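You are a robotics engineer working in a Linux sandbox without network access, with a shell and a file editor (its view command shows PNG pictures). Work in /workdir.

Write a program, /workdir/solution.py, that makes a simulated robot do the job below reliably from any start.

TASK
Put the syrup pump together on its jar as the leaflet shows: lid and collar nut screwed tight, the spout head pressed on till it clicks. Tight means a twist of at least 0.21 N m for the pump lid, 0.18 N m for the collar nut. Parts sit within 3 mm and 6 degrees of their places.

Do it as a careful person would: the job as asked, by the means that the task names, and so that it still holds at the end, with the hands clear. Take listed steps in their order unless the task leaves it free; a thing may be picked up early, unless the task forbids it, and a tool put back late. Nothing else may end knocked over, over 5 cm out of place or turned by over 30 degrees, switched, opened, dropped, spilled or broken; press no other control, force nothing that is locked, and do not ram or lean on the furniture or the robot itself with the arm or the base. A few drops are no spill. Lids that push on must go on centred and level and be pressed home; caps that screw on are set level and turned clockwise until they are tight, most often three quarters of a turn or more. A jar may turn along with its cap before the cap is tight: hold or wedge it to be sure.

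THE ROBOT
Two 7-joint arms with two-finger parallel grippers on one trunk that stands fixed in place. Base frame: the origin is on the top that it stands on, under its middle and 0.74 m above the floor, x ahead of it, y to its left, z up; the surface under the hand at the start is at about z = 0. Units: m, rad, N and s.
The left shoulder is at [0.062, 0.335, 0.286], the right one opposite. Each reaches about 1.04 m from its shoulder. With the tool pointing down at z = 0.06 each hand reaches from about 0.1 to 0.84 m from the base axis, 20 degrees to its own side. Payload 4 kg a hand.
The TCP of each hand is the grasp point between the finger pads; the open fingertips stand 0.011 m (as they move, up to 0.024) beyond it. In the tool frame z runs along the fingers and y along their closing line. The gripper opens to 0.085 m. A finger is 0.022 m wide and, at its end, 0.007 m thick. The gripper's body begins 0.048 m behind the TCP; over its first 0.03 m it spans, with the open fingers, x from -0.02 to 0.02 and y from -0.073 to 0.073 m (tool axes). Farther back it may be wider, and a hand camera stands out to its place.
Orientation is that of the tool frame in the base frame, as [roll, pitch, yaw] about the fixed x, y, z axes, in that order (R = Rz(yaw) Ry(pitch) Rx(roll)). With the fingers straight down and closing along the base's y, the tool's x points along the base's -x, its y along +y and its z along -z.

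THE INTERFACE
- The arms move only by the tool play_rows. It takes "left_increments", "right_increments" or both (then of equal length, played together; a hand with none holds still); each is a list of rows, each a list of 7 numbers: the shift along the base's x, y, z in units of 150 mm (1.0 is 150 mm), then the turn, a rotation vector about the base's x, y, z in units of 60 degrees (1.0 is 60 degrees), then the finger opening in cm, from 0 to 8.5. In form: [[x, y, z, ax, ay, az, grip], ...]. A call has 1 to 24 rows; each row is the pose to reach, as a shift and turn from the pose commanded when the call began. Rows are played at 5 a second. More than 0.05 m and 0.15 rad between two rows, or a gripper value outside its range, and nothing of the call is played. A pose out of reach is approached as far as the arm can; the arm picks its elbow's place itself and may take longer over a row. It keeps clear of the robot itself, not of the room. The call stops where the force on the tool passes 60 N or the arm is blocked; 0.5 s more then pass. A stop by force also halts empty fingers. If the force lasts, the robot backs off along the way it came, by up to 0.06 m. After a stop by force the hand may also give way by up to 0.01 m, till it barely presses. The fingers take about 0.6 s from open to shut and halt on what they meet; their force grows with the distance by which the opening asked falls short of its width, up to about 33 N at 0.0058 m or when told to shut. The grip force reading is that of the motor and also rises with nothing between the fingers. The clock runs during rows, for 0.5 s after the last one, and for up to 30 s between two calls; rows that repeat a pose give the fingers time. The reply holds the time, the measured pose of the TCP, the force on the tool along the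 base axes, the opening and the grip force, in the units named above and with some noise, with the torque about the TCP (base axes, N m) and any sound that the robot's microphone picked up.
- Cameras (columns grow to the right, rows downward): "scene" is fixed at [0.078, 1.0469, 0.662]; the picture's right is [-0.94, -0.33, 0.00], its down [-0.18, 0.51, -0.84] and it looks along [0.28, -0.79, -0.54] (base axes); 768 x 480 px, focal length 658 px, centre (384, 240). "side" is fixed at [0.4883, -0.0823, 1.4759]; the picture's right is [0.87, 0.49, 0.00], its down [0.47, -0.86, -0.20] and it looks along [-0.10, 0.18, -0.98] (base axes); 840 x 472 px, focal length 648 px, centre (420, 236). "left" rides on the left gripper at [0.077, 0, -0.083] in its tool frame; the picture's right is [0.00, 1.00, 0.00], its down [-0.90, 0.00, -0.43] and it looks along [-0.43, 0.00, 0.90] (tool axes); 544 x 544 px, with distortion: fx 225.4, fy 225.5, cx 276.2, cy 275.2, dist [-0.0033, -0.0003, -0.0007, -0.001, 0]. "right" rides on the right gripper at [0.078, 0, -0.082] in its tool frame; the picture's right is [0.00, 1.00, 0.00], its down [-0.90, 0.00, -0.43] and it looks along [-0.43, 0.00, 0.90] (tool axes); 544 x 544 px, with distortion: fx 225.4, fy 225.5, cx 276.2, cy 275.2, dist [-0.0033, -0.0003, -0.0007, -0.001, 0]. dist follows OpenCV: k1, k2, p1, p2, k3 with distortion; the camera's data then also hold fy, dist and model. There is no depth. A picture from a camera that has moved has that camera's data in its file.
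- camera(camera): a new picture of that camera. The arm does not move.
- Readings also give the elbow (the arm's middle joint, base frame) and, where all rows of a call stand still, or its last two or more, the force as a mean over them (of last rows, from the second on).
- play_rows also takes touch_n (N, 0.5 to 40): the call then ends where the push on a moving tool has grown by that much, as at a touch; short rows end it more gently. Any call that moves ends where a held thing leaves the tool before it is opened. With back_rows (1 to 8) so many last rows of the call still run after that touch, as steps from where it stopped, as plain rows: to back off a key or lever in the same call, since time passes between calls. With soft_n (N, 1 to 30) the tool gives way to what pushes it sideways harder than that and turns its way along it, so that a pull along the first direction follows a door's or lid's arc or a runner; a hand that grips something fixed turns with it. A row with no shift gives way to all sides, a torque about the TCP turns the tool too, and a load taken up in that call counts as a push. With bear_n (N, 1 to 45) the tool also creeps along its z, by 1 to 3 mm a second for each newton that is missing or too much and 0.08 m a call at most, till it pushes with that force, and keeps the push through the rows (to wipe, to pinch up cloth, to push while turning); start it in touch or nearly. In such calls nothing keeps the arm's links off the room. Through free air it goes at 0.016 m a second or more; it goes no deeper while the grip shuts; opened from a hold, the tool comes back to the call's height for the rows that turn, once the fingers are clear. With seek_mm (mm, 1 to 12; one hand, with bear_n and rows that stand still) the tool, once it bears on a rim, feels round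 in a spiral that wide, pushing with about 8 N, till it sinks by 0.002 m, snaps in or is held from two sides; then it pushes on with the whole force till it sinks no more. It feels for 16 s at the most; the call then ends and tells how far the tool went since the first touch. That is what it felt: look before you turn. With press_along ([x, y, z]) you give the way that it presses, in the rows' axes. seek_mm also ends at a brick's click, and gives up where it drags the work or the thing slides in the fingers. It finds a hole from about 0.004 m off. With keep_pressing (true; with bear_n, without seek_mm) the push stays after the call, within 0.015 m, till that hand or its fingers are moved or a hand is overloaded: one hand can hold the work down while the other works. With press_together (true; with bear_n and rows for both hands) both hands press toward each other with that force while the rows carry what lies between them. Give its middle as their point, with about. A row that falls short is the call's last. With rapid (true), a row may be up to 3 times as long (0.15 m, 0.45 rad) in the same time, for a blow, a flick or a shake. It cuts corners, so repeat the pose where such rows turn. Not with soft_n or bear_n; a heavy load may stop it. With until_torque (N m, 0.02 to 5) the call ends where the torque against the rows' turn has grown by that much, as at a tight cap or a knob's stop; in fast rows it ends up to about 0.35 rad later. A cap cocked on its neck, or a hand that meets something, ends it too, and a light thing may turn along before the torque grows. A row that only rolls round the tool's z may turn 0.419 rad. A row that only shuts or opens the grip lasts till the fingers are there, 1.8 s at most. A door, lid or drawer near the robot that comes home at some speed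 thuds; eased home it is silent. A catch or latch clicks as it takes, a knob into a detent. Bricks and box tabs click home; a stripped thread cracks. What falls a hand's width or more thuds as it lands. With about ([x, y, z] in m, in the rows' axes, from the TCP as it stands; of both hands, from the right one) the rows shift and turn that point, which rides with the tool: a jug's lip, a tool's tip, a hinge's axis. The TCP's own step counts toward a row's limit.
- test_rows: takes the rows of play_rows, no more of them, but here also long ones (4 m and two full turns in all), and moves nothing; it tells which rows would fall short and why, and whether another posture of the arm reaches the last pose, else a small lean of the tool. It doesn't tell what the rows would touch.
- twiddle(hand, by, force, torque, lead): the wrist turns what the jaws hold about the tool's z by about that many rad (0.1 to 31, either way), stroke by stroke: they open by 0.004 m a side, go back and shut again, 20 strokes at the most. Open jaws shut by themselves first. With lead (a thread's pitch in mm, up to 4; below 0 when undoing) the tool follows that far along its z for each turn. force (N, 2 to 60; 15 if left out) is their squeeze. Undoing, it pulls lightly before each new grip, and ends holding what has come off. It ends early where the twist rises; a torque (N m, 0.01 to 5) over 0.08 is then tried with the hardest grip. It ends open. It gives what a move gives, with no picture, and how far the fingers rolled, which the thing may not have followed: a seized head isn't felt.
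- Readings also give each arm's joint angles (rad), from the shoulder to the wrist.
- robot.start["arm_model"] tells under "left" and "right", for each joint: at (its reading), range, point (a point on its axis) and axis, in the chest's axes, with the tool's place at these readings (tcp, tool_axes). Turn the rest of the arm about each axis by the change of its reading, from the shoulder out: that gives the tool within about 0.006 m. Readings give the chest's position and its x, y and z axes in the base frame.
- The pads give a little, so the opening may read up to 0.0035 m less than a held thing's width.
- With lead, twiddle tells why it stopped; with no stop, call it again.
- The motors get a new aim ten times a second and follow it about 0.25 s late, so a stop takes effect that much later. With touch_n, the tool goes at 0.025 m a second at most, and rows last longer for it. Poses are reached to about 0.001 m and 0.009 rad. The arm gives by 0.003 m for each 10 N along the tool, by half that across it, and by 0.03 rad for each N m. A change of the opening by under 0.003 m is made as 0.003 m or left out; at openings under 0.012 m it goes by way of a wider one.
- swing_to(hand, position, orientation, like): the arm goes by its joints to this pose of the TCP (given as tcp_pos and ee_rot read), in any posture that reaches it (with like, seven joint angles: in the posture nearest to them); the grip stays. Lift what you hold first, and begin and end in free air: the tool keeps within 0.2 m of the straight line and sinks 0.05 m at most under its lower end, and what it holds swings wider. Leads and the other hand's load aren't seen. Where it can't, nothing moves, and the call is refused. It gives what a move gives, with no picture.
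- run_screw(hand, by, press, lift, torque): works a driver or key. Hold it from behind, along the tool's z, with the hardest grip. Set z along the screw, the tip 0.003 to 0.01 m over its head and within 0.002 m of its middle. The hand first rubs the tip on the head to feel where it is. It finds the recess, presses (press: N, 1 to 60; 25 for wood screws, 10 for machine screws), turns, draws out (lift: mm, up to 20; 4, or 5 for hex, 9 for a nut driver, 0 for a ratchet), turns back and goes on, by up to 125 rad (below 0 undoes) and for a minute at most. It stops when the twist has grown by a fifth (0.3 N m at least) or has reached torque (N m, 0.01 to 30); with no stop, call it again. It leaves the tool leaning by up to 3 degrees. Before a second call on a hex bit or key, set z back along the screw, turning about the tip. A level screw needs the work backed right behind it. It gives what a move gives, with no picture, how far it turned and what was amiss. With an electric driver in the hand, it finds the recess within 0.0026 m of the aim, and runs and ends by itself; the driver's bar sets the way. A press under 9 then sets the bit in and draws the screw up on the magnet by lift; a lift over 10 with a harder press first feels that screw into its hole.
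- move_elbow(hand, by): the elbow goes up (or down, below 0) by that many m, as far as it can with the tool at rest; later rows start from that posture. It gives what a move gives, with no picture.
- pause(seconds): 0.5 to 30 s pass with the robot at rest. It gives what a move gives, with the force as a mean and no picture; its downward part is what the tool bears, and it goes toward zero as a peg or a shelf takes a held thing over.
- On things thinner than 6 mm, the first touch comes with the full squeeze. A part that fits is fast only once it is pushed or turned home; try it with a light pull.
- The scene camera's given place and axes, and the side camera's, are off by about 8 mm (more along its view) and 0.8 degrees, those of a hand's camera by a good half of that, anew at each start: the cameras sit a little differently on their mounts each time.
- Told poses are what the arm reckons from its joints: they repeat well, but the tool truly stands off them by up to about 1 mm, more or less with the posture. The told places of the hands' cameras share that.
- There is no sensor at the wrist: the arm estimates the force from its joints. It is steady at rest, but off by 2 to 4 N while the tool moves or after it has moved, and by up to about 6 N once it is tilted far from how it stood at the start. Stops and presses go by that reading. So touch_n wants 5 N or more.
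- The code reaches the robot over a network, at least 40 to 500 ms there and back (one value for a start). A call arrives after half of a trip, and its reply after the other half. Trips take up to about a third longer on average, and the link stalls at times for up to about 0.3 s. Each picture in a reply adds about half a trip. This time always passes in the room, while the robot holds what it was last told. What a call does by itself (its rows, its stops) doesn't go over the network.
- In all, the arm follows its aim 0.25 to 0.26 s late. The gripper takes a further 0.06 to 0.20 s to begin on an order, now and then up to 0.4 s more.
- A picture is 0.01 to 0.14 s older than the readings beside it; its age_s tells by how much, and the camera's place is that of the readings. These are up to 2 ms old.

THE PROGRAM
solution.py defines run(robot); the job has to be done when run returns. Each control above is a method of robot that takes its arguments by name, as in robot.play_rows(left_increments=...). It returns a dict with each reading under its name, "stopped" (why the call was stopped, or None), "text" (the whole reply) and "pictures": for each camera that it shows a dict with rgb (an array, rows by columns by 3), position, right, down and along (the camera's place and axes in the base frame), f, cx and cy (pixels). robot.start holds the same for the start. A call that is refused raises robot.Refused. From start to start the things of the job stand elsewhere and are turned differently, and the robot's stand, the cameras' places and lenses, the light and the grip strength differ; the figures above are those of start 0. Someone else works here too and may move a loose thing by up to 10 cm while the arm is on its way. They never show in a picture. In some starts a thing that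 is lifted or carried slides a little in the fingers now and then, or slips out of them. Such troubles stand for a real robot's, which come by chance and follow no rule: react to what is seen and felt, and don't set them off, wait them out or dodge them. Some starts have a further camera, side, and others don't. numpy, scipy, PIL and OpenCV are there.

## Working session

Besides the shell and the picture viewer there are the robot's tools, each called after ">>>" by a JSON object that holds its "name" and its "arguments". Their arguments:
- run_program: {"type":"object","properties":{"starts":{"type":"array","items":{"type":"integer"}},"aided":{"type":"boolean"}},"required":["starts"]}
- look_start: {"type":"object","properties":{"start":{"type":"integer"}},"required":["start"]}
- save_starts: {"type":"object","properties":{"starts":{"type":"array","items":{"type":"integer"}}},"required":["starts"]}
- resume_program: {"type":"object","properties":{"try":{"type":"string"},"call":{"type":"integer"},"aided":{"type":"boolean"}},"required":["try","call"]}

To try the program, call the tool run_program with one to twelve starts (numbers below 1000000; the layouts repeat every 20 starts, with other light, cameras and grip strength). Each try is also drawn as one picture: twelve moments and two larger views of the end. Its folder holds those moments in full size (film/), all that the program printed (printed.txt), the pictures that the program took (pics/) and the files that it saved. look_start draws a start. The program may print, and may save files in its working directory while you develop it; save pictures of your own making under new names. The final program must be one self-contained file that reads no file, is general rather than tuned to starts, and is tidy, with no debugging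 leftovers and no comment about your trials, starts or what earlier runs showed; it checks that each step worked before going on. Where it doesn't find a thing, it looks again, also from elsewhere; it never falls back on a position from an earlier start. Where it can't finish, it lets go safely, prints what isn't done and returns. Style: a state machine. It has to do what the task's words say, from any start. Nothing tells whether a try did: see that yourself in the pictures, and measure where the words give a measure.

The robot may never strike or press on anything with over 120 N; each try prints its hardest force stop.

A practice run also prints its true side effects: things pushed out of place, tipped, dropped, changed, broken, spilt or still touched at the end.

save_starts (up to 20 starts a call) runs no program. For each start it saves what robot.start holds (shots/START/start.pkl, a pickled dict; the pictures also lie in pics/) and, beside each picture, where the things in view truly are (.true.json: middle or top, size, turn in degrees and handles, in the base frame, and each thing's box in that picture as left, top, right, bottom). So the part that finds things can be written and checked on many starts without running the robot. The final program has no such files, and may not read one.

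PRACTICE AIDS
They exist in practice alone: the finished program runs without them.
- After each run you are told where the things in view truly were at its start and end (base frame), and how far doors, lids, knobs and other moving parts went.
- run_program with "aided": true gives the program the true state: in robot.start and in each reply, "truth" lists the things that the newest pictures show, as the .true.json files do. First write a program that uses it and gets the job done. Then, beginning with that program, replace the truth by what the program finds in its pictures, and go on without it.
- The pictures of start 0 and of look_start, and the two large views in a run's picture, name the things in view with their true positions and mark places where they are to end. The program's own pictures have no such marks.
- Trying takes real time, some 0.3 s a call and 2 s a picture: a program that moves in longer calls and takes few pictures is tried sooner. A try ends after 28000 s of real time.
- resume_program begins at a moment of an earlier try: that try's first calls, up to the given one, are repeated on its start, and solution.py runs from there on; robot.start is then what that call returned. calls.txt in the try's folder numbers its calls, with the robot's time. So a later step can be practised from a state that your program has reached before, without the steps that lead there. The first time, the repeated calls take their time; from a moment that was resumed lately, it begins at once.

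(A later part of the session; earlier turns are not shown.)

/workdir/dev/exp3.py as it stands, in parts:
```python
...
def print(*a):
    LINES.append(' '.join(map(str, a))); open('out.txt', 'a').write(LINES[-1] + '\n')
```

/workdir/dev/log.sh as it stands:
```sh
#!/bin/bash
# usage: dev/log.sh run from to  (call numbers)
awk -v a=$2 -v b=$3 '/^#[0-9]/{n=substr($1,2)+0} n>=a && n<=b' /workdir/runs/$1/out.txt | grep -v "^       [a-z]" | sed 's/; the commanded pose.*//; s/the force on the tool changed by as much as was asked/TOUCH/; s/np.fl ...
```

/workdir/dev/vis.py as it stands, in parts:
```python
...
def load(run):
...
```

>>> {"name": "run_program", "arguments": {"starts": [73,74,75,76,77,78,79,80,81,82,83,91], "aided": true}}

```text
start 73: the program ran to its end; ended at 955 s after 524 calls; force stops 0; side effects: none; picture: runs/014_start73/film.png
truly, at the start (base frame, m): syrup jar middle [0.531, 0.027, 0.058], turned 167.0 degrees; pump barrel middle [0.376, -0.184, 0.014], turned -140.0 degrees; valve ball middle [0.24, -0.05, 0.007], turned 110.0 degrees; pump spring middle [0.317, 0.079, 0.023], turned -89.0 degrees; pump plunger middle [0.176, -0.153, 0.054], turned -170.0 degrees; guide bush middle [0.442, -0.187, 0.013], turned -39.0 degrees; portion ring middle [0.37, 0.022, 0.008], turned -17.0 degrees; pump lid middle [0.745, -0.063, 0.022], turned 95.0 degrees; collar nut middle [0.474, -0.106, 0.014], turned -17.0 degrees; spout head middle [0.674, 0.14, 0.013], turned -97.0 degrees; drain rack middle [0.201, -0.149, 0.027], turned -170.0 degrees; leaflet middle [0.758, -0.333, 0.133], turned 178.0 degrees
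truly, at the end (base frame, m): syrup jar middle [0.532, 0.025, 0.058], turned 169.0 degrees; pump barrel middle [0.532, 0.025, 0.088], turned -126.0 degrees; pump spring middle [0.533, 0.024, 0.109], turned -90.0 degrees; pump plunger middle [0.533, 0.024, 0.177], turned -84.0 degrees; guide bush middle [0.533, 0.024, 0.162], turned -36.0 degrees; portion ring middle [0.533, 0.024, 0.182], turned -33.0 degrees; pump lid middle [0.532, 0.025, 0.127], turned -85.0 degrees; collar nut middle [0.532, 0.025, 0.15], turned -26.0 degrees; spout head middle [1.007, 0.154, 0.013], turned 38.0 degrees
dev: askew spout
approach: the portion ring is not where it was
insert: the spout head stands 4 mm high
align: a move ended early: stopped in row 6 (left hand): the held thing left the tool; the commanded pose is now the measured one
choose: no hand can take the spout head as it lies
choose: no hand can take the spout head as it lies
choose: no hand can take the spout head as it lies
choose: no hand can take the spout head as it lies
not done: spout head

start 74: the program ran to its end; ended at 790 s after 444 calls; force stops 0; side effects: none; picture: runs/014_start74/film.png
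truly, at the start (base frame, m): syrup jar middle [0.171, 0.081, 0.058], turned 98.0 degrees; pump barrel middle [0.482, -0.011, 0.014], turned -170.0 degrees; valve ball middle [0.192, -0.025, 0.007], turned -128.0 degrees; pump spring middle [0.201, -0.107, 0.023], turned -161.0 degrees; pump plunger middle [0.451, -0.096, 0.054], turned -57.0 degrees; guide bush middle [0.273, -0.215, 0.013], turned 63.0 degrees; portion ring middle [0.44, -0.241, 0.008], turned 176.0 degrees; pump lid middle [0.337, 0.393, 0.022], turned 157.0 degrees; collar nut middle [0.205, 0.235, 0.014], turned 26.0 degrees; spout head middle [0.295, 0.18, 0.013], turned 101.0 degrees; drain rack middle [0.438, -0.074, 0.027], turned -57.0 degrees; leaflet middle [0.636, 0.44, 0.133], turned -92.0 degrees
truly, at the end (base frame, m): syrup jar middle [0.171, 0.081, 0.058], turned 98.0 degrees; pump barrel middle [0.17, 0.081, 0.088], turned -97.0 degrees; valve ball middle [0.17, 0.081, 0.091], turned -120.0 degrees; pump spring middle [0.17, 0.081, 0.109], turned -164.0 degrees; pump plunger middle [0.171, 0.081, 0.177], turned -70.0 degrees; guide bush middle [0.17, 0.081, 0.162], turned 65.0 degrees; portion ring middle [0.171, 0.081, 0.182], turned 176.0 degrees; pump lid middle [0.171, 0.081, 0.127], turned -18.0 degrees; collar nut middle [0.171, 0.081, 0.15], turned 23.0 degrees; spout head middle [0.168, 0.113, 0.224], turned 95.0 degrees
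dev: askew spout
approach: the pump lid is not where it was
grip: the fingers did not get hold of the valve ball
check: the spout head is not in its place
the pump is put together

start 75: the program ran to its end; ended at 660 s after 374 calls; force stops 0; side effects: none; picture: runs/014_start75/film.png
truly, at the start (base frame, m): syrup jar middle [0.265, 0.141, 0.058], turned 114.0 degrees; pump barrel middle [0.275, -0.241, 0.014], turned -91.0 degrees; valve ball middle [0.239, -0.18, 0.007], turned 149.0 degrees; pump spring middle [0.254, 0.005, 0.023], turned 11.0 degrees; pump plunger middle [0.347, -0.146, 0.054], turned -91.0 degrees; guide bush middle [0.425, 0.015, 0.013], turned 78.0 degrees; portion ring middle [0.21, -0.059, 0.008], turned -70.0 degrees; pump lid middle [0.319, 0.351, 0.022], turned -107.0 degrees; collar nut middle [0.114, 0.129, 0.014], turned 116.0 degrees; spout head middle [0.177, 0.345, 0.013], turned 32.0 degrees; drain rack middle [0.348, -0.121, 0.027], turned -91.0 degrees; leaflet middle [0.546, 0.347, 0.133], turned -87.0 degrees
truly, at the end (base frame, m): syrup jar middle [0.265, 0.141, 0.058], turned 114.0 degrees; pump barrel middle [0.265, 0.14, 0.088], turned -135.0 degrees; valve ball middle [0.265, 0.14, 0.091], turned 171.0 degrees; pump spring middle [0.265, 0.139, 0.109], turned 22.0 degrees; pump plunger middle [0.265, 0.14, 0.177], turned -92.0 degrees; guide bush middle [0.265, 0.14, 0.162], turned 75.0 degrees; portion ring middle [0.265, 0.14, 0.182], turned -60.0 degrees; pump lid middle [0.265, 0.141, 0.127], turned 57.0 degrees; collar nut middle [0.265, 0.141, 0.15], turned 97.0 degrees; spout head middle [0.247, 0.166, 0.223], turned 124.0 degrees
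dev: askew spout
the pump is put together

start 76: the program ran to its end; ended at 914 s after 507 calls; force stops 0; side effects: none; picture: runs/014_start76/film.png
truly, at the start (base frame, m): syrup jar middle [0.371, 0.016, 0.058], turned -86.0 degrees; pump barrel middle [0.473, -0.094, 0.014], turned -161.0 degrees; valve ball middle [0.368, -0.153, 0.007], turned 32.0 degrees; pump spring middle [0.203, -0.202, 0.023], turned 77.0 degrees; pump plunger middle [0.419, -0.251, 0.054], turned -86.0 degrees; guide bush middle [0.176, 0.05, 0.013], turned 151.0 degrees; portion ring middle [0.503, -0.01, 0.008], turned -14.0 degrees; pump lid middle [0.335, 0.231, 0.022], turned 112.0 degrees; collar nut middle [0.227, -0.083, 0.014], turned 43.0 degrees; spout head middle [0.195, 0.419, 0.013], turned 76.0 degrees; drain rack middle [0.417, -0.226, 0.027], turned -86.0 degrees; leaflet middle [0.64, 0.304, 0.133], turned -86.0 degrees
truly, at the end (base frame, m): syrup jar middle [0.372, 0.016, 0.058], turned -86.0 degrees; pump barrel middle [0.371, 0.016, 0.088], turned 180.0 degrees; valve ball middle [0.371, 0.016, 0.091], turned 154.0 degrees; pump spring middle [0.371, 0.017, 0.109], turned 30.0 degrees; pump plunger middle [0.371, 0.016, 0.177], turned -88.0 degrees; guide bush middle [0.371, 0.015, 0.162], turned 152.0 degrees; portion ring middle [0.371, 0.015, 0.182], turned -2.0 degrees; pump lid middle [0.372, 0.016, 0.127], turned -68.0 degrees; collar nut middle [0.372, 0.016, 0.15], turned 9.0 degrees; spout head middle [0.373, -0.016, 0.224], turned -87.0 degrees
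grip: the fingers did not get hold of the pump barrel
grip: the fingers did not get hold of the pump barrel
approach: the guide bush is not where it was
check: the spout head is not in its place
the pump is put together

start 77: the program ran to its end; ended at 673 s after 391 calls; force stops 0; side effects: none; picture: runs/014_start77/film.png
truly, at the start (base frame, m): syrup jar middle [0.471, 0.139, 0.058], turned 170.0 degrees; pump barrel middle [0.327, 0.178, 0.014], turned -39.0 degrees; valve ball middle [0.473, -0.045, 0.007], turned 117.0 degrees; pump spring middle [0.153, -0.007, 0.023], turned -78.0 degrees; pump plunger middle [0.366, -0.094, 0.054], turned -92.0 degrees; guide bush middle [0.169, -0.082, 0.013], turned -132.0 degrees; portion ring middle [0.226, -0.177, 0.008], turned -40.0 degrees; pump lid middle [0.397, 0.359, 0.022], turned -95.0 degrees; collar nut middle [0.278, 0.318, 0.014], turned 55.0 degrees; spout head middle [0.091, 0.442, 0.013], turned 165.0 degrees; leaflet middle [0.615, 0.512, 0.133], turned -92.0 degrees; drain rack middle [0.367, -0.069, 0.027], turned -92.0 degrees
truly, at the end (base frame, m): syrup jar middle [0.471, 0.14, 0.058], turned 170.0 degrees; pump barrel middle [0.471, 0.14, 0.088], turned -27.0 degrees; valve ball middle [0.471, 0.14, 0.091], turned 122.0 degrees; pump spring middle [0.472, 0.141, 0.109], turned -70.0 degrees; pump plunger middle [0.471, 0.141, 0.177], turned -128.0 degrees; guide bush middle [0.471, 0.14, 0.162], turned -45.0 degrees; portion ring middle [0.471, 0.14, 0.182], turned -132.0 degrees; pump lid middle [0.471, 0.14, 0.127], turned 85.0 degrees; collar nut middle [0.471, 0.14, 0.15], turned 63.0 degrees; spout head middle [0.439, 0.146, 0.223], turned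 171.0 degrees
insert: the pump spring stands 71 mm high
approach: the spout head is not where it was
the pump is put together

start 78: the program ran to its end; ended at 736 s after 404 calls; force stops 0; side effects: none; picture: runs/014_start78/film.png
truly, at the start (base frame, m): syrup jar middle [0.372, 0.254, 0.058], turned -96.0 degrees; pump barrel middle [0.3, 0.072, 0.014], turned 151.0 degrees; valve ball middle [0.207, 0.108, 0.007], turned -166.0 degrees; pump spring middle [0.47, -0.113, 0.023], turned 27.0 degrees; pump plunger middle [0.276, -0.156, 0.054], turned -97.0 degrees; guide bush middle [0.414, -0.015, 0.013], turned 87.0 degrees; portion ring middle [0.217, 0.076, 0.008], turned -14.0 degrees; pump lid middle [0.367, 0.44, 0.022], turned 94.0 degrees; collar nut middle [0.176, 0.009, 0.014], turned -116.0 degrees; spout head middle [0.19, 0.355, 0.013], turned 30.0 degrees; drain rack middle [0.279, -0.131, 0.027], turned -97.0 degrees; leaflet middle [0.609, 0.334, 0.133], turned -103.0 degrees
truly, at the end (base frame, m): syrup jar middle [0.372, 0.254, 0.058], turned -96.0 degrees; pump barrel middle [0.372, 0.254, 0.088], turned 138.0 degrees; valve ball middle [0.372, 0.254, 0.091], turned -177.0 degrees; pump spring middle [0.372, 0.254, 0.109], turned 50.0 degrees; pump plunger middle [0.372, 0.254, 0.177], turned -165.0 degrees; guide bush middle [0.373, 0.254, 0.162], turned 84.0 degrees; portion ring middle [0.372, 0.254, 0.182], turned -15.0 degrees; pump lid middle [0.372, 0.254, 0.127], turned -102.0 degrees; collar nut middle [0.372, 0.254, 0.15], turned -95.0 degrees; spout head middle [0.369, 0.222, 0.224], turned -95.0 degrees; leaflet middle [0.609, 0.334, 0.133], turned -103.0 degrees
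approach: the portion ring is not where it was
the pump is put together

start 79: the program ran to its end; ended at 747 s after 353 calls; force stops 0; side effects: none; picture: runs/014_start79/film.png
truly, at the start (base frame, m): syrup jar middle [0.291, 0.055, 0.058], turned 89.0 degrees; pump barrel middle [0.388, -0.062, 0.016], turned 171.0 degrees; valve ball middle [0.381, 0.043, 0.007], turned -34.0 degrees; pump spring middle [0.187, -0.032, 0.023], turned -119.0 degrees; pump plunger middle [0.35, -0.24, 0.054], turned -90.0 degrees; guide bush middle [0.135, -0.164, 0.013], turned 151.0 degrees; portion ring middle [0.547, -0.103, 0.008], turned -63.0 degrees; pump lid middle [0.293, 0.239, 0.022], turned 72.0 degrees; collar nut middle [0.133, 0.062, 0.014], turned 140.0 degrees; spout head middle [0.028, 0.222, 0.013], turned -149.0 degrees; leaflet middle [0.576, 0.237, 0.133], turned -80.0 degrees; drain rack middle [0.35, -0.215, 0.027], turned -90.0 degrees
truly, at the end (base frame, m): syrup jar middle [0.291, 0.055, 0.058], turned 89.0 degrees; pump barrel middle [0.291, 0.055, 0.088], turned -48.0 degrees; pump spring middle [0.29, 0.055, 0.109], turned -113.0 degrees; pump plunger middle [0.291, 0.055, 0.177], turned -90.0 degrees; guide bush middle [0.291, 0.056, 0.162], turned 121.0 degrees; portion ring middle [0.291, 0.055, 0.182], turned -60.0 degrees; pump lid middle [0.291, 0.055, 0.127], turned -108.0 degrees; collar nut middle [0.291, 0.055, 0.15], turned 165.0 degrees; spout head middle [0.284, 0.087, 0.224], turned 101.0 degrees
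dev: askew spout
the pump is put together

start 80: the program ran to its end; ended at 300 s after 152 calls; force stops 0; side effects: none; picture: runs/014_start80/film.png
truly, at the start (base frame, m): syrup jar middle [0.421, 0.135, 0.058], turned -1.0 degrees; pump barrel middle [0.252, -0.164, 0.022], turned 13.0 degrees; valve ball middle [0.213, 0.24, 0.007], turned -9.0 degrees; pump spring middle [0.541, -0.06, 0.023], turned -37.0 degrees; pump plunger middle [0.301, -0.089, 0.054], turned -106.0 degrees; guide bush middle [0.357, 0.237, 0.013], turned 88.0 degrees; portion ring middle [0.303, 0.306, 0.008], turned -176.0 degrees; pump lid middle [0.447, 0.49, 0.022], turned -153.0 degrees; collar nut middle [0.232, 0.319, 0.014], turned -176.0 degrees; spout head middle [0.176, 0.153, 0.013], turned -60.0 degrees; leaflet middle [0.645, 0.49, 0.133], turned -91.0 degrees; drain rack middle [0.308, -0.065, 0.027], turned -106.0 degrees
truly, at the end (base frame, m): syrup jar middle [0.421, 0.135, 0.058], turned -1.0 degrees; pump barrel middle [0.252, -0.164, 0.022], turned 13.0 degrees; valve ball middle [0.213, 0.24, 0.007], turned -9.0 degrees; pump spring middle [0.541, -0.06, 0.023], turned -37.0 degrees; pump plunger middle [0.301, -0.089, 0.054], turned -106.0 degrees; guide bush middle [0.357, 0.237, 0.013], turned 88.0 degrees; portion ring middle [0.303, 0.306, 0.008], turned -176.0 degrees; pump lid middle [0.751, 0.303, 0.062], turned -153.0 degrees; collar nut middle [0.232, 0.319, 0.014], turned -176.0 degrees; spout head middle [0.176, 0.153, 0.013], turned -60.0 degrees
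align: a move ended early: stopped in row 24 (left hand): the held thing left the tool; the commanded pose is now the measured one
choose: no hand can take the pump lid as it lies
choose: no hand can take the pump lid as it lies
choose: no hand can take the pump lid as it lies
choose: no hand can take the pump lid as it lies
not done: pump lid, pump barrel, valve ball, pump spring, pump plunger, guide bush, collar nut, portion ring, spout head

start 81: the program ran to its end; ended at 686 s after 399 calls; force stops 0; side effects: none; picture: runs/014_start81/film.png
truly, at the start (base frame, m): syrup jar middle [0.413, 0.131, 0.058], turned -116.0 degrees; pump barrel middle [0.251, -0.233, 0.016], turned 153.0 degrees; valve ball middle [0.172, 0.053, 0.007], turned 145.0 degrees; pump spring middle [0.269, 0.054, 0.023], turned -42.0 degrees; pump plunger middle [0.255, -0.145, 0.054], turned 155.0 degrees; guide bush middle [0.116, -0.2, 0.013], turned -56.0 degrees; portion ring middle [0.296, 0.003, 0.008], turned -2.0 degrees; pump lid middle [0.619, 0.045, 0.022], turned -53.0 degrees; collar nut middle [0.681, -0.132, 0.014], turned 79.0 degrees; spout head middle [0.799, 0.02, 0.013], turned 101.0 degrees; drain rack middle [0.277, -0.156, 0.027], turned 155.0 degrees; leaflet middle [0.665, -0.336, 0.133], turned 172.0 degrees
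truly, at the end (base frame, m): syrup jar middle [0.414, 0.131, 0.058], turned -116.0 degrees; pump barrel middle [0.414, 0.132, 0.088], turned -144.0 degrees; pump spring middle [0.415, 0.133, 0.109], turned -49.0 degrees; pump plunger middle [0.414, 0.132, 0.177], turned 99.0 degrees; guide bush middle [0.414, 0.132, 0.162], turned -130.0 degrees; portion ring middle [0.414, 0.132, 0.182], turned 0.0 degrees; pump lid middle [0.414, 0.131, 0.127], turned 127.0 degrees; collar nut middle [0.414, 0.131, 0.15], turned 75.0 degrees; spout head middle [0.401, 0.103, 0.224], turned -114.0 degrees
approach: the guide bush is not where it was
the pump is put together

start 82: the program ran to its end; ended at 766 s after 382 calls; force stops 0; side effects: none; picture: runs/014_start82/film.png
truly, at the start (base frame, m): syrup jar middle [0.484, 0.009, 0.058], turned -173.0 degrees; pump barrel middle [0.374, -0.157, 0.014], turned 127.0 degrees; valve ball middle [0.589, -0.192, 0.007], turned -43.0 degrees; pump spring middle [0.42, -0.2, 0.023], turned 19.0 degrees; pump plunger middle [0.216, -0.148, 0.054], turned -172.0 degrees; guide bush middle [0.081, 0.048, 0.013], turned 157.0 degrees; portion ring middle [0.308, -0.01, 0.008], turned 70.0 degrees; pump lid middle [0.725, -0.113, 0.022], turned -83.0 degrees; collar nut middle [0.593, 0.133, 0.014], turned -168.0 degrees; spout head middle [0.756, 0.004, 0.013], turned 1.0 degrees; drain rack middle [0.241, -0.144, 0.027], turned -172.0 degrees
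truly, at the end (base frame, m): syrup jar middle [0.484, 0.009, 0.058], turned -173.0 degrees; pump barrel middle [0.484, 0.009, 0.088], turned 47.0 degrees; pump spring middle [0.484, 0.009, 0.109], turned 2.0 degrees; pump plunger middle [0.484, 0.009, 0.177], turned 109.0 degrees; guide bush middle [0.484, 0.009, 0.162], turned 110.0 degrees; portion ring middle [0.484, 0.009, 0.182], turned 68.0 degrees; pump lid middle [0.484, 0.009, 0.127], turned 97.0 degrees; collar nut middle [0.484, 0.009, 0.15], turned -173.0 degrees; spout head middle [0.453, -0.001, 0.224], turned -161.0 degrees
dev: askew spout
approach: the guide bush is not where it was
the pump is put together

start 83: the program ran to its end; ended at 666 s after 360 calls; force stops 0; side effects: none; picture: runs/014_start83/film.png
truly, at the start (base frame, m): syrup jar middle [0.49, -0.107, 0.058], turned 8.0 degrees; pump barrel middle [0.174, -0.17, 0.014], turned -80.0 degrees; pump spring middle [0.48, 0.006, 0.023], turned -69.0 degrees; pump plunger middle [0.171, -0.016, 0.054], turned 160.0 degrees; guide bush middle [0.472, 0.126, 0.013], turned 81.0 degrees; portion ring middle [0.33, 0.127, 0.008], turned 128.0 degrees; pump lid middle [0.7, -0.103, 0.022], turned 31.0 degrees; collar nut middle [0.589, 0.195, 0.014], turned 30.0 degrees; spout head middle [0.83, -0.029, 0.013], turned -75.0 degrees; leaflet middle [0.796, -0.325, 0.133], turned 177.0 degrees; drain rack middle [0.195, -0.024, 0.027], turned 160.0 degrees
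truly, at the end (base frame, m): syrup jar middle [0.49, -0.106, 0.058], turned 8.0 degrees; pump barrel middle [0.49, -0.106, 0.088], turned -48.0 degrees; pump plunger middle [0.49, -0.107, 0.177], turned 163.0 degrees; guide bush middle [0.49, -0.107, 0.162], turned 80.0 degrees; portion ring middle [0.49, -0.106, 0.182], turned 144.0 degrees; pump lid middle [0.49, -0.106, 0.127], turned -151.0 degrees; collar nut middle [0.49, -0.106, 0.15], turned 19.0 degrees; spout head middle [0.522, -0.103, 0.225], turned 7.0 degrees
the pump is put together

start 91: the program ran to its end; ended at 734 s after 395 calls; force stops 0; side effects: none; picture: runs/014_start91/film.png
truly, at the start (base frame, m): syrup jar middle [0.34, 0.076, 0.058], turned -95.0 degrees; pump barrel middle [0.397, -0.227, 0.016], turned 49.0 degrees; valve ball middle [0.246, -0.231, 0.007], turned -121.0 degrees; pump spring middle [0.439, -0.031, 0.023], turned -173.0 degrees; pump plunger middle [0.463, -0.24, 0.054], turned -109.0 degrees; guide bush middle [0.176, -0.007, 0.013], turned 178.0 degrees; portion ring middle [0.333, -0.111, 0.008], turned 120.0 degrees; pump lid middle [0.36, 0.278, 0.022], turned -81.0 degrees; collar nut middle [0.192, 0.116, 0.014], turned 48.0 degrees; spout head middle [0.177, 0.433, 0.013], turned 117.0 degrees; drain rack middle [0.472, -0.217, 0.027], turned -109.0 degrees
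truly, at the end (base frame, m): syrup jar middle [0.34, 0.076, 0.058], turned -95.0 degrees; pump barrel middle [0.34, 0.076, 0.088], turned -134.0 degrees; valve ball middle [0.34, 0.076, 0.091], turned -168.0 degrees; pump spring middle [0.34, 0.077, 0.109], turned -165.0 degrees; pump plunger middle [0.339, 0.075, 0.177], turned -106.0 degrees; guide bush middle [0.339, 0.076, 0.162], turned 179.0 degrees; portion ring middle [0.339, 0.076, 0.182], turned 119.0 degrees; pump lid middle [0.34, 0.076, 0.127], turned 94.0 degrees; collar nut middle [0.34, 0.076, 0.15], turned 12.0 degrees; spout head middle [0.337, 0.043, 0.223], turned -93.0 degrees
lift: a move ended early: stopped in row 1 (left hand): the held thing left the tool; the commanded pose is now the measured one
the pump is put together
```

View /workdir/runs/014_start80/film.png

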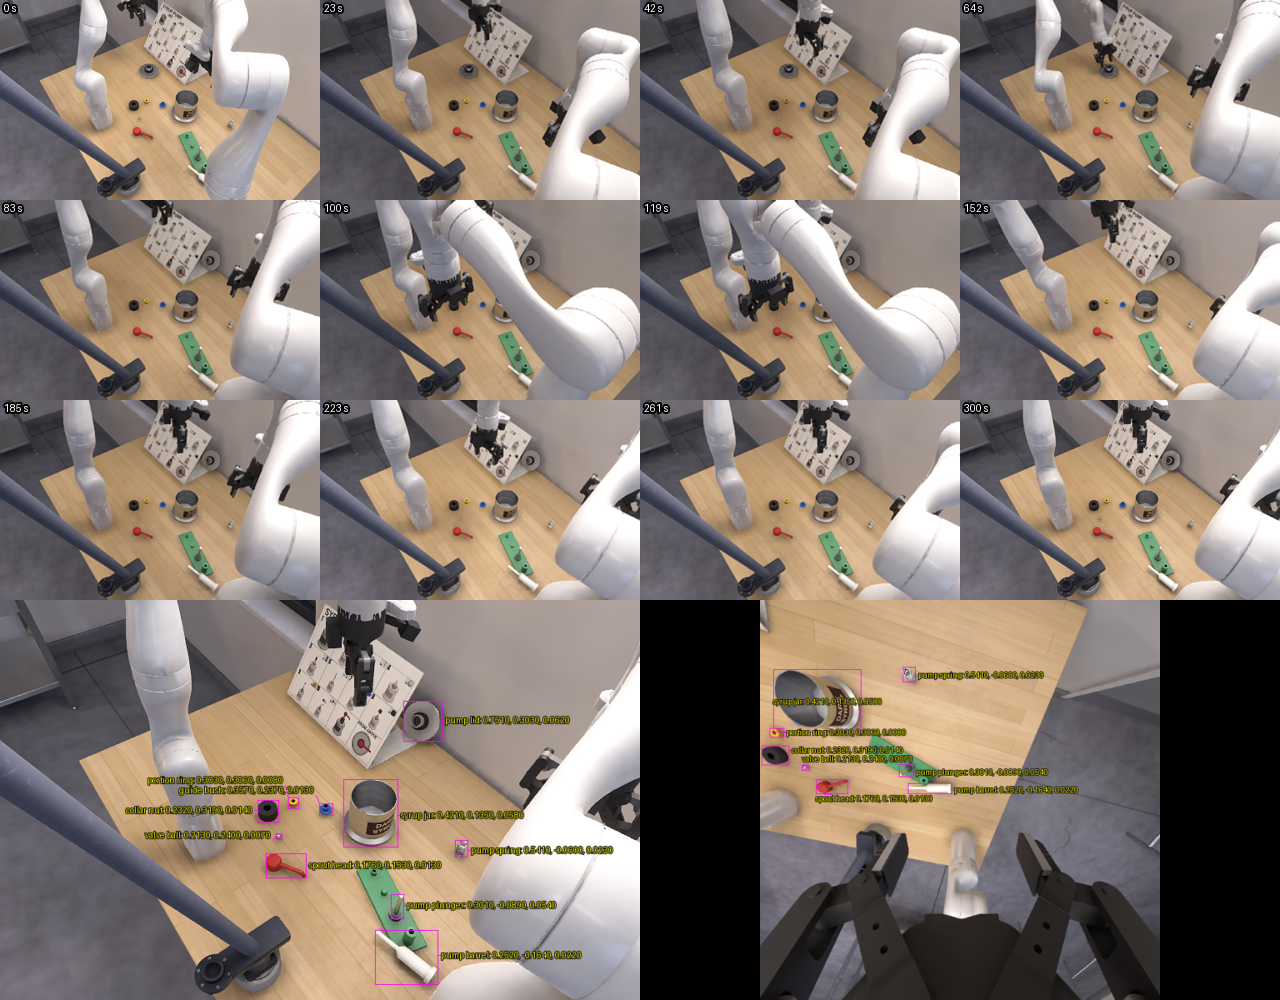

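```bash
cd /workdir && dev/log.sh 014_start80 25 75 200 | head -50; grep -A14 "survey pump lid" runs/014_start80/out.txt | sed -n 16,34p | cut -c1-150; echo; n=$(grep -m1 "read_label" runs/014_start73/out.txt | sed 's/#\([0-9]*\).*/\1/'); dev/log.sh 014_start73 $n 440 200 | head -60
```

```text
#26 t=47 choose pump lid
      plan left pump lid cost 1.51 tilt 15 w 0.0516 final True cpu 0.5
#26 t=47 approach pump lid
      refind pump lid 1.11 err [ 0.3  0.7 -0.9] 0.0deg
      refind pump lid 1.08 err [ 0.4  0.7 -1.1] 0.0deg
#33 t=65 grip pump lid
       #36 t=69.6 p=[0.4464, 0.4949, 0.0357] yaw=-1.311 q7=1.943 F=[-1.9, 0.8, 3.2] T=[-0.09, -0.42, 0.04] w=0.0512 g=38.8
#36 t=70 lift pump lid
#37 t=70 align pump lid
   #38 play_rows: heard: thud | stopped in row 24 (left hand): the held thing left the tool
align: a move ended early: stopped in row 24 (left hand): the held thing left the tool
#38 t=76 recover pump lid
#41 t=80 survey pump lid
      on pump pump lid 0.19 off [ 1.2 -3.  -1.1] lean 2.9 yaw -0.4 err [-332.4 -164.2   65.2] 57.1deg
      top [ -9. -44.  79.  81.] walls [(array([ 1., -0., -0.]), (0.7750000000000006))]
#68 t=124 choose pump lid
choose: no hand can take the pump lid as it lies
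#68 t=124 recover pump lid
#68 t=124 survey pump lid
      on pump pump lid 0.21 off [ 0.6 -2.9 -2. ] lean 2.6 yaw -0.5 err [-332.7 -164.2   64. ] 57.6deg
      top [ -9. -44.  79.  81.] walls [(array([ 1., -0., -0.]), (0.7750000000000006))]
--
#41 t=80 survey pump lid
      on pump pump lid 0.19 off [ 1.2 -3.  -1.1] lean 2.9 yaw -0.4 err [-332.4 -164.2   65.2] 57.1deg
      top [ -9. -44.  79.  81.] walls [(array([ 1., -0., -0.]), np.float64(0.7750000000000006))]
       syrup jar [420.4 135.5  -0.5] err [-0.6  0.5 -1. ] 0.0deg
       leaflet [645.7 493.   -1. ] err [ 0.7  3.1 -1.5] 0.2deg
       pump lid [586.2 327.1  40.1] err [-159.6   35.1  -28.6] 107.4deg
       drain rack [308.5 -65.6  -0.2] err [ 0.5 -0.6 -0.2] 0.1deg
       collar nut [231.6 318.8  -0.1] err [-0.4 -0.2 -0.6] 0.0deg
       pump barrel [237.4 -96.8  25.4] err [ 0.8 -0.5 -0.5] 0.4deg
       spout head [159.7 180.1  -0. ] err [-0.3 -0.6 -0. ] 0.2deg
       guide bush [356.9 236.8  -0.1] err [-0.1 -0.2 -0.6] 0.0deg
       portion ring [302.5 306.4  -0.1] err [-0.5  0.4 -0.1] 0.0deg
       pump plunger [301.5 -88.8   7.8] err [ 0.5  0.2 -0.2] 0.0deg
       pump spring [542.7 -59.9  -0.3] err [ 1.7  0.1 -0.8] 0.0deg
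       valve ball [213.  238.4   0. ] err [-0.  -1.6  0. ] 0.0deg
--
#68 t=124 survey pump lid
      on pump pump lid 0.21 off [ 0.6 -2.9 -2. ] lean 2.6 yaw -0.5 err [-332.7 -164.2   64. ] 57.6deg

#350 t=622 choose spout head
      plan right portion ring cost 1.82 tilt 15 w 0.0236 final True cpu 0.0
#350 t=622 read_label spout head
      refind syrup jar 0.73 err [-0.2  0.4  0.6] 0.0deg
      label None true 169
      refind syrup jar 0.79 err [ 0.1 -0.1  0.6] 0.0deg
      label None true 169
      refind syrup jar 0.81 err [0.3 0.1 0.6] 0.0deg
      label 170 true 169
#360 t=638 choose spout head
      plan left spout head cost 1.85 tilt 0 w 0.0378 final True cpu 0.4
#360 t=638 approach spout head
      refind spout head 1.08 err [ 0.5 -0.2  0. ] 1.5deg
#364 t=648 choose spout head
      plan left spout head cost 1.85 tilt 0 w 0.0378 final True cpu 0.4
#364 t=648 approach spout head
      refind spout head 1.09 err [ 0.4 -0.2  0.1] 1.6deg
      refind spout head 1.06 err [ 0.4 -0.8  0.3] 1.6deg
#370 t=653 grip spout head
       #373 t=658.2 p=[0.679, 0.171, 0.0269] yaw=2.0 q7=-2.061 F=[-1.0, 0.5, 0.5] T=[0.28, -0.22, 0.16] w=0.038 g=46.7
#373 t=658 lift spout head
#374 t=659 align spout head
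      held spout head change [ 1.  -0.4 -3. ] 0.5deg err [-0.4 -0.4  3.4] 1.3deg
      refind syrup jar 0.77 err [ 3.  -1.6  0.8] 0.0deg
      held spout head change [ 0.1 -0.1 -0.1] 0.7deg err [ 0.3 -0.2  3.5] 2.0deg
      refind syrup jar 0.86 err [ 1.1 -0.3  1. ] 0.0deg
#380 t=667 align spout head
      held spout head change [ 0.  0. -0.] 0.6deg err [-0.4 -0.1  3.1] 1.0deg
      refind syrup jar 0.80 err [ 2.8 -1.5  1.1] 0.0deg
      held spout head change [ 0. -0. -0.] 0.6deg err [-0.7  0.1  3. ] 2.2deg
      refind syrup jar 0.86 err [ 0.4 -0.2  1.3] 0.0deg
#386 t=674 align spout head
      held spout head change [-0.  0.  0.] 0.6deg err [ 0. -0.  3.] 1.1deg
      refind syrup jar 0.75 err [ 2.8 -1.2  1.4] 0.0deg
      held spout head change [ 0.   0.  -0.2] 3.1deg err [-0.6 -0.3  4.3] 4.4deg
      refind syrup jar 0.88 err [ 2.5 -0.4  1.7] 0.0deg
#393 t=682 insert spout head
      lower #394 t=683.8 p=[0.5346, 0.0233, 0.2467] yaw=0.578 q7=-1.107 F=[-2.7, 1.1, 5.8] T=[0.04, 0.04, -0.15] w=0.038 g=46.1 foot 223.3 err [-0.2  0.6  3.3] 2.4deg
      lower #395 t=684.7 p=[0.5346, 0.0233, 0.2467] yaw=0.578 q7=-1.107 F=[-2.6, 1.0, 5.7] T=[0.04, 0.03, -0.15] w=0.038 g=46.1 foot 223.3 err [-0.2  0.6  3.3] 2.4deg
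insert: the spout head stands 4 mm high
#396 t=686 align spout head
   #397 play_rows: heard: thud | stopped in row 6 (left hand): the held thing left the tool
align: a move ended early: stopped in row 6 (left hand): the held thing left the tool
#397 t=688 recover spout head
   #398 play_rows: stopped in row 1 (left hand): the held thing left the tool
#400 t=692 survey spout head
      on pump spout head -0.26 off [-0.  -0.   0.3] lean 0.2 yaw 0.7 err [-446.5 -107.7  220.6] 179.9deg
      top [-14. -48. 111.  40.] walls [(array([-0., -1., -0.]), (0.4650000000000228))]
#428 t=746 choose spout head
      plan left spout head cost 1.85 tilt 0 w 0.0378 final True cpu 0.0
#428 t=746 read_label spout head
      refind syrup jar 0.78 err [ 0.8 -1.9  1.6] 0.0deg
      label 169 true 169
#431 t=755 choose spout head
choose: no hand can take the spout head as it lies
#431 t=755 recover spout head
#431 t=755 survey spout head
      on pump spout head -0.29 off [0.  0.  0.2] lean 0.0 yaw -0.0 err [-447.1 -107.   218.4] 180.0deg
      top [-14. -48. 111.  40.] walls [(array([-0., -1., -0.]), (0.4650000000000228))]
```

```bash
cd /workdir && cat > dev/t_slips.py <<'E'
import pickle, sys, glob, numpy as np
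np.set_printoptions(precision=3, suppress=True, linewidth=200)
for d in sorted(sum((glob.glob(f'/workdir/runs/{a}*') for a in sys.argv[1:]), [])):
    try: L=pickle.load(open(d+'/log.pkl','rb'))
    except Exception: continue
    last=-9
    for i,e in enumerate(L):
        st=e['reply'].get('stopped') or ''
        if 'left the tool' in st and i>last+3:
            last=i; hand='left' if 'left hand' in st else 'right'; name=e['tag'].partition(' ')[2]
            g=max(j for j in range(i) if L[j]['tag'].startswith('grip')); 
            def tr(rng):
                for j in rng:
                    for t in L[j]['reply'].get('truth',[]):
                        if t['name']==name: return t['centre'], t['tilt']
            rows=e['args'].get(hand+'_increments',[])
            prev=[x for x in L[:i] if hand+'_tcp_pos' in x['reply']][-1]['reply']
            print(d[-11:], e['tag'], st[:18], f"of {len(rows)} t since grip {e['reply']['clock']-L[g]['reply']['clock']:.1f}", 'grip at', np.array(L[g]['reply'][hand+'_tcp_pos']), 'from', np.array(prev[hand+'_tcp_pos']), 'stop', np.array(e['reply'][hand+'_tcp_pos']), 'ends', tr(range(min(len(L)-1,i+28),i,-1)))
E
python3 dev/t_slips.py 010 011 012 013 014
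```

```text
010_start41 grip guide bush stopped in row 7 ( of 11 t since grip 2.0 grip at [ 0.116 -0.2    0.077] from [ 0.116 -0.2    0.077] stop [ 0.313 -0.065  0.209] ends None
010_start44 look pump lid stopped in row 1 ( of 2 t since grip 0.8 grip at [0.218 0.013 0.186] from [0.218 0.013 0.186] stop [0.212 0.01  0.182] ends ([0.409, 0.036, 0.028], 144)
010_start51 after collar nut stopped in row 7 ( of 24 t since grip 46.1 grip at [0.387 0.089 0.285] from [0.333 0.043 0.194] stop [0.441 0.148 0.195] ends ([0.336, 0.085, 0.155], 0)
012_start63 align pump lid stopped in row 4 ( of 23 t since grip 2.8 grip at [ 0.696 -0.104  0.036] from [ 0.696 -0.105  0.056] stop [ 0.696 -0.104  0.192] ends ([0.703, -0.101, 0.022], 0)
013_start63 align pump plunger stopped in row 9 ( of 11 t since grip 3.7 grip at [ 0.168 -0.013  0.099] from [ 0.168 -0.013  0.119] stop [ 0.324 -0.091  0.266] ends ([0.167, -0.241, 0.008], 94)
013_start63 align pump plunger stopped in row 7 ( of 24 t since grip 3.3 grip at [ 0.149 -0.204  0.031] from [ 0.15  -0.204  0.052] stop [ 0.189 -0.179  0.221] ends ([0.213, -0.253, 0.008], 94)
013_start70 align portion ring stopped in row 9 ( of 13 t since grip 3.7 grip at [ 0.269 -0.159  0.027] from [ 0.27  -0.159  0.047] stop [ 0.358 -0.048  0.255] ends ([0.362, -0.009, 0.012], 90)
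013_start72 align pump lid stopped in row 1 ( of 17 t since grip 2.3 grip at [ 0.797 -0.138  0.036] from [ 0.797 -0.138  0.057] stop [ 0.798 -0.138  0.069] ends ([0.831, -0.129, 0.022], 0)
014_start73 align spout head stopped in row 6 ( of 6 t since grip 30.0 grip at [0.679 0.171 0.027] from [0.534 0.024 0.253] stop [0.534 0.204 0.281] ends ([1.007, 0.154, 0.013], 180)
014_start80 align pump lid stopped in row 24  of 24 t since grip 6.6 grip at [0.446 0.495 0.036] from [0.446 0.495 0.055] stop [0.732 0.33  0.327] ends ([0.751, 0.303, 0.062], 60)
014_start91 lift pump lid stopped in row 1 ( of 1 t since grip 1.4 grip at [0.365 0.279 0.036] from [0.365 0.279 0.036] stop [0.365 0.279 0.056] ends ([0.36, 0.277, 0.022], 0)
```

```bash
cd /workdir && g() { grep -n -m$3 "$2" runs/014_start$1/out.txt | tail -1 | cut -d: -f1; }; show() { l=$(g "$1" "$2" ${5:-1}); sed -n "$((l-$3)),$((l+$4))p" runs/014_start$1/out.txt | grep -v "^       [a-z]" | sed 's/; the commanded pose.*//; s/the force on the tool changed by as much as was asked/TOUCH/; s/np.float64//g' | cut -c1-200; echo; }; show 74 "did not get hold" 8 2; show 76 "did not get hold" 8 1; show 76 "did not get hold" 8 45 2; show 77 "stands 71" 16 12;  show 76 "not in its place" 22 16; show 74 "not in its place" 10 16
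```

```text
      on pump pump barrel 1.05 off [ 0.9 -0.   0. ] lean 0.6 yaw -0.0 err [-0.2 -0.5 -0.4] 0.6deg
#145 t=278 choose valve ball
      plan left valve ball cost 2.19 tilt 0 w 0.0140 final True cpu 0.7
#145 t=278 approach valve ball
      refind valve ball 1.18 err [-1.  -0.2 -0. ] 0.0deg
      refind valve ball 1.27 err [-1.  -0.1 -0. ] 0.0deg
#151 t=287 grip valve ball
   #153 play_rows: stopped in row 6 (left hand): TOUCH
grip: the fingers did not get hold of the valve ball
#156 t=293 recover valve ball
#156 t=293 survey valve ball

      on pump pump lid 0.99 off [ 0.1 -0.  -0.1] lean 0.1 yaw 0.0 err [ 0.4  0.5 -1.1] 0.1deg
#90 t=165 choose pump barrel
      plan right pump barrel cost 4.88 tilt -75 w 0.0282 final True cpu 0.7
#90 t=165 approach pump barrel
      refind pump barrel 1.02 err [ 0.2  1.2 -0.2] 0.9deg
      refind pump barrel 0.96 err [0.2 1.3 0.1] 0.9deg
#97 t=179 grip pump barrel
   #99 play_rows: stopped in row 6 (right hand): TOUCH
grip: the fingers did not get hold of the pump barrel
#102 t=185 recover pump barrel

#130 t=240 choose pump barrel
      plan left pump barrel cost 5.06 tilt -75 w 0.0282 final True cpu 1.0
#130 t=240 approach pump barrel
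      refind pump barrel 1.00 err [-0.8  0.9 -0.5] 0.8deg
      refind pump barrel 0.93 err [-0.8  1.  -0.1] 0.8deg
#137 t=251 grip pump barrel
   #139 play_rows: stopped in row 5 (left hand): TOUCH
grip: the fingers did not get hold of the pump barrel
#142 t=257 recover pump barrel
#142 t=257 survey pump barrel
      top [ -9. -60.  79.  65.] walls [(array([ 1.,  0., -0.]), (0.7750000000000006))]
#169 t=307 choose pump barrel
      plan right pump barrel cost 2.65 tilt 105 w 0.0282 final False cpu 2.2
#169 t=307 approach pump barrel
      refind pump barrel 1.11 err [0.4 0.1 0. ] 1.3deg
      refind pump barrel 1.12 err [ 0.5 -0.9 -0.6] 1.2deg
#176 t=322 choose pump barrel
      plan right pump barrel cost 6.63 tilt 90 w 0.0282 final True cpu 0.7
#176 t=322 approach pump barrel
      refind pump barrel 1.02 err [-0.3 -0.7  0.7] 1.1deg
      refind pump barrel 0.97 err [-0.1 -0.3  1. ] 1.1deg
#182 t=328 grip pump barrel
       #185 t=332.9 p=[0.4629, -0.0538, 0.033] yaw=1.916 q7=1.115 F=[-0.4, 0.4, -1.4] T=[0.09, -0.1, -0.1] w=0.0275 g=50.1
#185 t=333 lift pump barrel
#186 t=334 align pump barrel
      held pump barrel change [-0.2  0.2 -0. ] 0.3deg err [-2.1  1.7  0.7] 1.0deg
      refind syrup jar 0.60 err [-2.9  1.8 -0.9] 0.0deg
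      held pump barrel change [ 0.4  0.  -0. ] 0.3deg err [-1.3  1.8  1.6] 1.0deg
      refind syrup jar 0.61 err [-2.1  1.3 -0.9] 0.0deg
#193 t=344 insert pump barrel
      lower #195 t=350.4 p=[0.3799, 0.0032, 0.1605] yaw=-0.679 q7=2.248 F=[2.3, -4.3, 3.8] T=[0.2, -0.23, -0.18] w=0.0275 g=49.6 foot 48.7 err [ 0.8 -0.2  0.2] 1.2deg
#195 t=350 release pump barrel
#198 t=354 check pump barrel
      refind syrup jar 0.46 err [-2.6  2.2 -0.7] 0.0deg
      on pump pump barrel 0.95 off [-0.4  0.7  0.5] lean 0.4 yaw -0.0 err [-1.8  2.5 -0.2] 0.4deg
#200 t=355 choose valve ball
      plan right valve ball cost 2.76 tilt 15 w 0.0140 final True cpu 0.7
#200 t=355 approach valve ball
      refind valve ball 1.16 err [ 0.2 -0.4 -0. ] 0.0deg
      refind valve ball 1.34 err [ 0.2 -0.4  0. ] 0.0deg
#208 t=370 grip valve ball

#133 t=214 choose pump spring
      plan left pump spring cost 1.87 tilt 0 w 0.0202 final True cpu 1.3
#133 t=214 approach pump spring
      refind pump spring 1.21 err [ 0.7 -1.5 -0.8] 0.0deg
      refind pump spring 1.27 err [ 0.6 -1.7 -0.8] 0.0deg
#139 t=224 grip pump spring
       #142 t=227.9 p=[0.1537, -0.0087, 0.0486] yaw=0.702 q7=-1.639 F=[-2.3, -0.1, -1.0] T=[0.03, -0.32, 0.08] w=0.0208 g=37.9
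#142 t=228 lift pump spring
#143 t=229 align pump spring
      refind syrup jar 0.87 err [ 1.9  0.4 -0.5] 0.0deg
      refind syrup jar 0.98 err [ 1.6  0.4 -0.3] 0.0deg
#150 t=238 insert pump spring
   #151 play_rows: stopped in row 5 (left hand): TOUCH
      lower #151 t=239.5 p=[0.4726, 0.1394, 0.2058] yaw=0.785 q7=-0.88 F=[-1.0, -1.4, -0.9] T=[0.09, -0.12, -0.02] w=0.0208 g=38.0 foot 156.6 err [-0.4 -0.5 -0.9] 0.1deg
   #152 play_rows: stopped in row 3 (left hand): TOUCH
      lower #152 t=240.6 p=[0.4727, 0.1393, 0.2058] yaw=0.785 q7=-0.88 F=[-1.1, -1.4, -1.3] T=[0.06, -0.16, -0.02] w=0.0208 g=37.2 foot 156.6 err [-0.3 -0.6 -0.9] 0.1deg
insert: the pump spring stands 71 mm high
#153 t=241 align pump spring
      refind syrup jar 0.90 err [ 1.6  0.8 -0.1] 0.0deg
      refind syrup jar 0.99 err [ 1.6  0.5 -0.1] 0.0deg
#160 t=249 insert pump spring
   #161 play_rows: stopped in row 4 (left hand): TOUCH
      lower #161 t=250.7 p=[0.4736, 0.1398, 0.2058] yaw=0.787 q7=-0.871 F=[-0.2, 0.3, -1.8] T=[-0.05, -0.08, 0.1] w=0.0208 g=38.0 foot 156.6 err [-0.5 -1.2 -0.9] 0.2deg
   #162 play_rows: stopped in row 3 (left hand): TOUCH
      lower #162 t=251.8 p=[0.4735, 0.1397, 0.2058] yaw=0.787 q7=-0.873 F=[-1.2, 0.7, -2.0] T=[-0.15, -0.22, 0.11] w=0.0208 g=38.2 foot 156.6 err [-0.6 -1.4 -0.9] 0.3deg
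   #163 play_rows: the left tool went since the first touch: [-0.0032, -0.0002, -0.0244] | stopped in row 3 (left hand): it sank and bears again, or is held from two sides
      lower #164 t=258.4 p=[0.4702, 0.1392, 0.1815] yaw=0.787 q7=-0.857 F=[-2.1, 0.8, 1.6] T=[-0.12, -0.31, 0.04] w=0.0208 g=38.0 foot 132.3 err [-0.9 -0.8 -0.2] 0.2deg
#164 t=258 release pump spring
#167 t=262 check pump spring

      refind spout head 0.91 err [-0.8  1.8  0.4] 0.3deg
#458 t=830 grip spout head
       #461 t=835.0 p=[0.1878, 0.3874, 0.0268] yaw=-1.038 q7=-2.229 F=[-0.3, -1.0, 0.5] T=[0.15, -0.18, -0.03] w=0.0376 g=49.0
#461 t=835 lift spout head
#462 t=836 align spout head
      held spout head change [ 1.1 -0.  -0.1] 2.1deg err [ 1.  -0.8  1.2] 0.2deg
      refind syrup jar 0.80 err [ 0.6  0.  -0.2] 0.0deg
      held spout head change [ 0.2 -0.  -0.2] 0.4deg err [ 0.9 -1.3  0.9] 0.6deg
      refind syrup jar 0.91 err [ 0.  -0.4  0.1] 0.0deg
#470 t=850 insert spout head
      lower #471 t=851.8 p=[0.3705, 0.0167, 0.2445] yaw=2.367 q7=1.164 F=[-0.7, 0.0, 1.9] T=[0.01, -0.08, 0.0] w=0.0376 g=49.3 foot 218.1 err [-0.2  0.5 -0.9] 4.2deg
#471 t=852 press spout head
   #473 play_rows: heard: snap
       #473 t=855.6 p=[0.3714, 0.0177, 0.2349] yaw=2.363 q7=1.147 F=[-3.4, -4.2, 23.8] T=[-0.1, -0.04, 0.02] w=0.0376 g=49.6
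#473 t=856 release spout head
#476 t=859 check spout head
      refind syrup jar 1.02 err [ 0.2 -0.8  0. ] 0.0deg
      on pump spout head 1.32 off [ 0.4 -0.8  1. ] lean 3.9 yaw -1.2 err [ 0.8 -1.   2.5] 6.5deg
      refind syrup jar 1.03 err [-0.4 -0.6  0.3] 0.0deg
      on pump spout head 1.12 off [-0.3 -1.2  2.1] lean 3.8 yaw -1.5 err [-0.1 -0.1  3.9] 6.5deg
      refind syrup jar 1.04 err [-0.4 -0.4  0.5] 0.0deg
      on pump spout head 1.14 off [-0.1 -1.4  1.7] lean 4.2 yaw -1.2 err [-0.2 -0.1  3.7] 7.2deg
check: the spout head is not in its place
#484 t=871 choose spout head
      plan left spout head cost 0.76 tilt 0 w 0.0378 final True cpu 0.1
#484 t=871 approach spout head
      refind syrup jar 0.96 err [-0.7  0.9  0.4] 0.0deg
      refind syrup jar 0.99 err [-0.7  1.   0.2] 0.0deg
#492 t=889 grip spout head
       #495 t=894.4 p=[0.3716, 0.0174, 0.2394] yaw=-2.326 q7=1.265 F=[-0.3, -0.4, 2.8] T=[0.12, -0.03, 0.28] w=0.0381 g=49.3
#495 t=894 press spout head
       #501 t=904.7 p=[0.373, 0.015, 0.2303] yaw=-2.305 q7=1.234 F=[-3.3, 4.1, 43.9] T=[0.13, 0.17, 0.14] w=0.0376 g=48.3
#501 t=905 release spout head
#504 t=908 check spout head
      refind syrup jar 1.02 err [-0.8  0.8  0.2] 0.0deg
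      on pump spout head 1.27 off [ 0.4 -0.2  0.4] lean 1.0 yaw 0.1 err [-0.4  0.5  0.1] 0.8deg
#506 t=909 choose spout head
      plan left spout head cost 0.76 tilt 0 w 0.0378 final True cpu 0.0
#506 t=909 finish spout head

   #412 play_rows: heard: snap
       #412 t=744.6 p=[0.1737, 0.0782, 0.2373] yaw=-0.482 q7=-0.499 F=[-1.8, 2.4, 33.4] T=[0.53, 0.15, -0.07] w=0.0377 g=43.8
#412 t=745 release spout head
#415 t=748 check spout head
      refind syrup jar 1.07 err [ 0.  -1.1 -0.6] 0.0deg
      on pump spout head 1.05 off [-0.   0.8  1.6] lean 1.4 yaw -5.2 err [-0.3 -1.3  1.5] 16.2deg
      refind syrup jar 1.08 err [-0.2 -0.7 -0.7] 0.0deg
      on pump spout head 0.91 off [0.3 1.1 1.3] lean 1.9 yaw -5.2 err [-0.8 -0.5  1.1] 16.2deg
      refind syrup jar 1.07 err [-0.2 -0.9 -0.7] 0.0deg
      on pump spout head 0.98 off [-0.2  0.8  1.9] lean 1.1 yaw 11.0 err [-0.4 -1.3  1.6] 1.7deg
check: the spout head is not in its place
#423 t=760 choose spout head
      plan left spout head cost 0.57 tilt 0 w 0.0378 final True cpu 0.1
#423 t=760 approach spout head
      refind syrup jar 1.07 err [-1.  -0.5 -0.7] 0.0deg
      refind syrup jar 1.08 err [-0.9 -0.5 -0.7] 0.0deg
#429 t=768 grip spout head
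       #432 t=772.8 p=[0.1698, 0.0806, 0.2389] yaw=-1.539 q7=0.377 F=[0.5, -1.0, 0.5] T=[0.26, -0.15, 0.0] w=0.0377 g=43.2
#432 t=773 press spout head
       #438 t=783.1 p=[0.1707, 0.0775, 0.2315] yaw=-1.728 q7=0.559 F=[-2.0, 4.8, 44.6] T=[0.21, 0.2, 0.15] w=0.0371 g=44.1
#438 t=783 release spout head
#441 t=787 check spout head
      refind syrup jar 1.09 err [-0.9 -0.2 -0.6] 0.0deg
      on pump spout head 1.23 off [-0.4  0.3  1.4] lean 0.3 yaw -0.2 err [-1.1 -0.7  0.3] 1.5deg
#443 t=788 choose spout head
      plan left spout head cost 0.57 tilt 0 w 0.0378 final True cpu 0.0
#443 t=788 finish spout head
```

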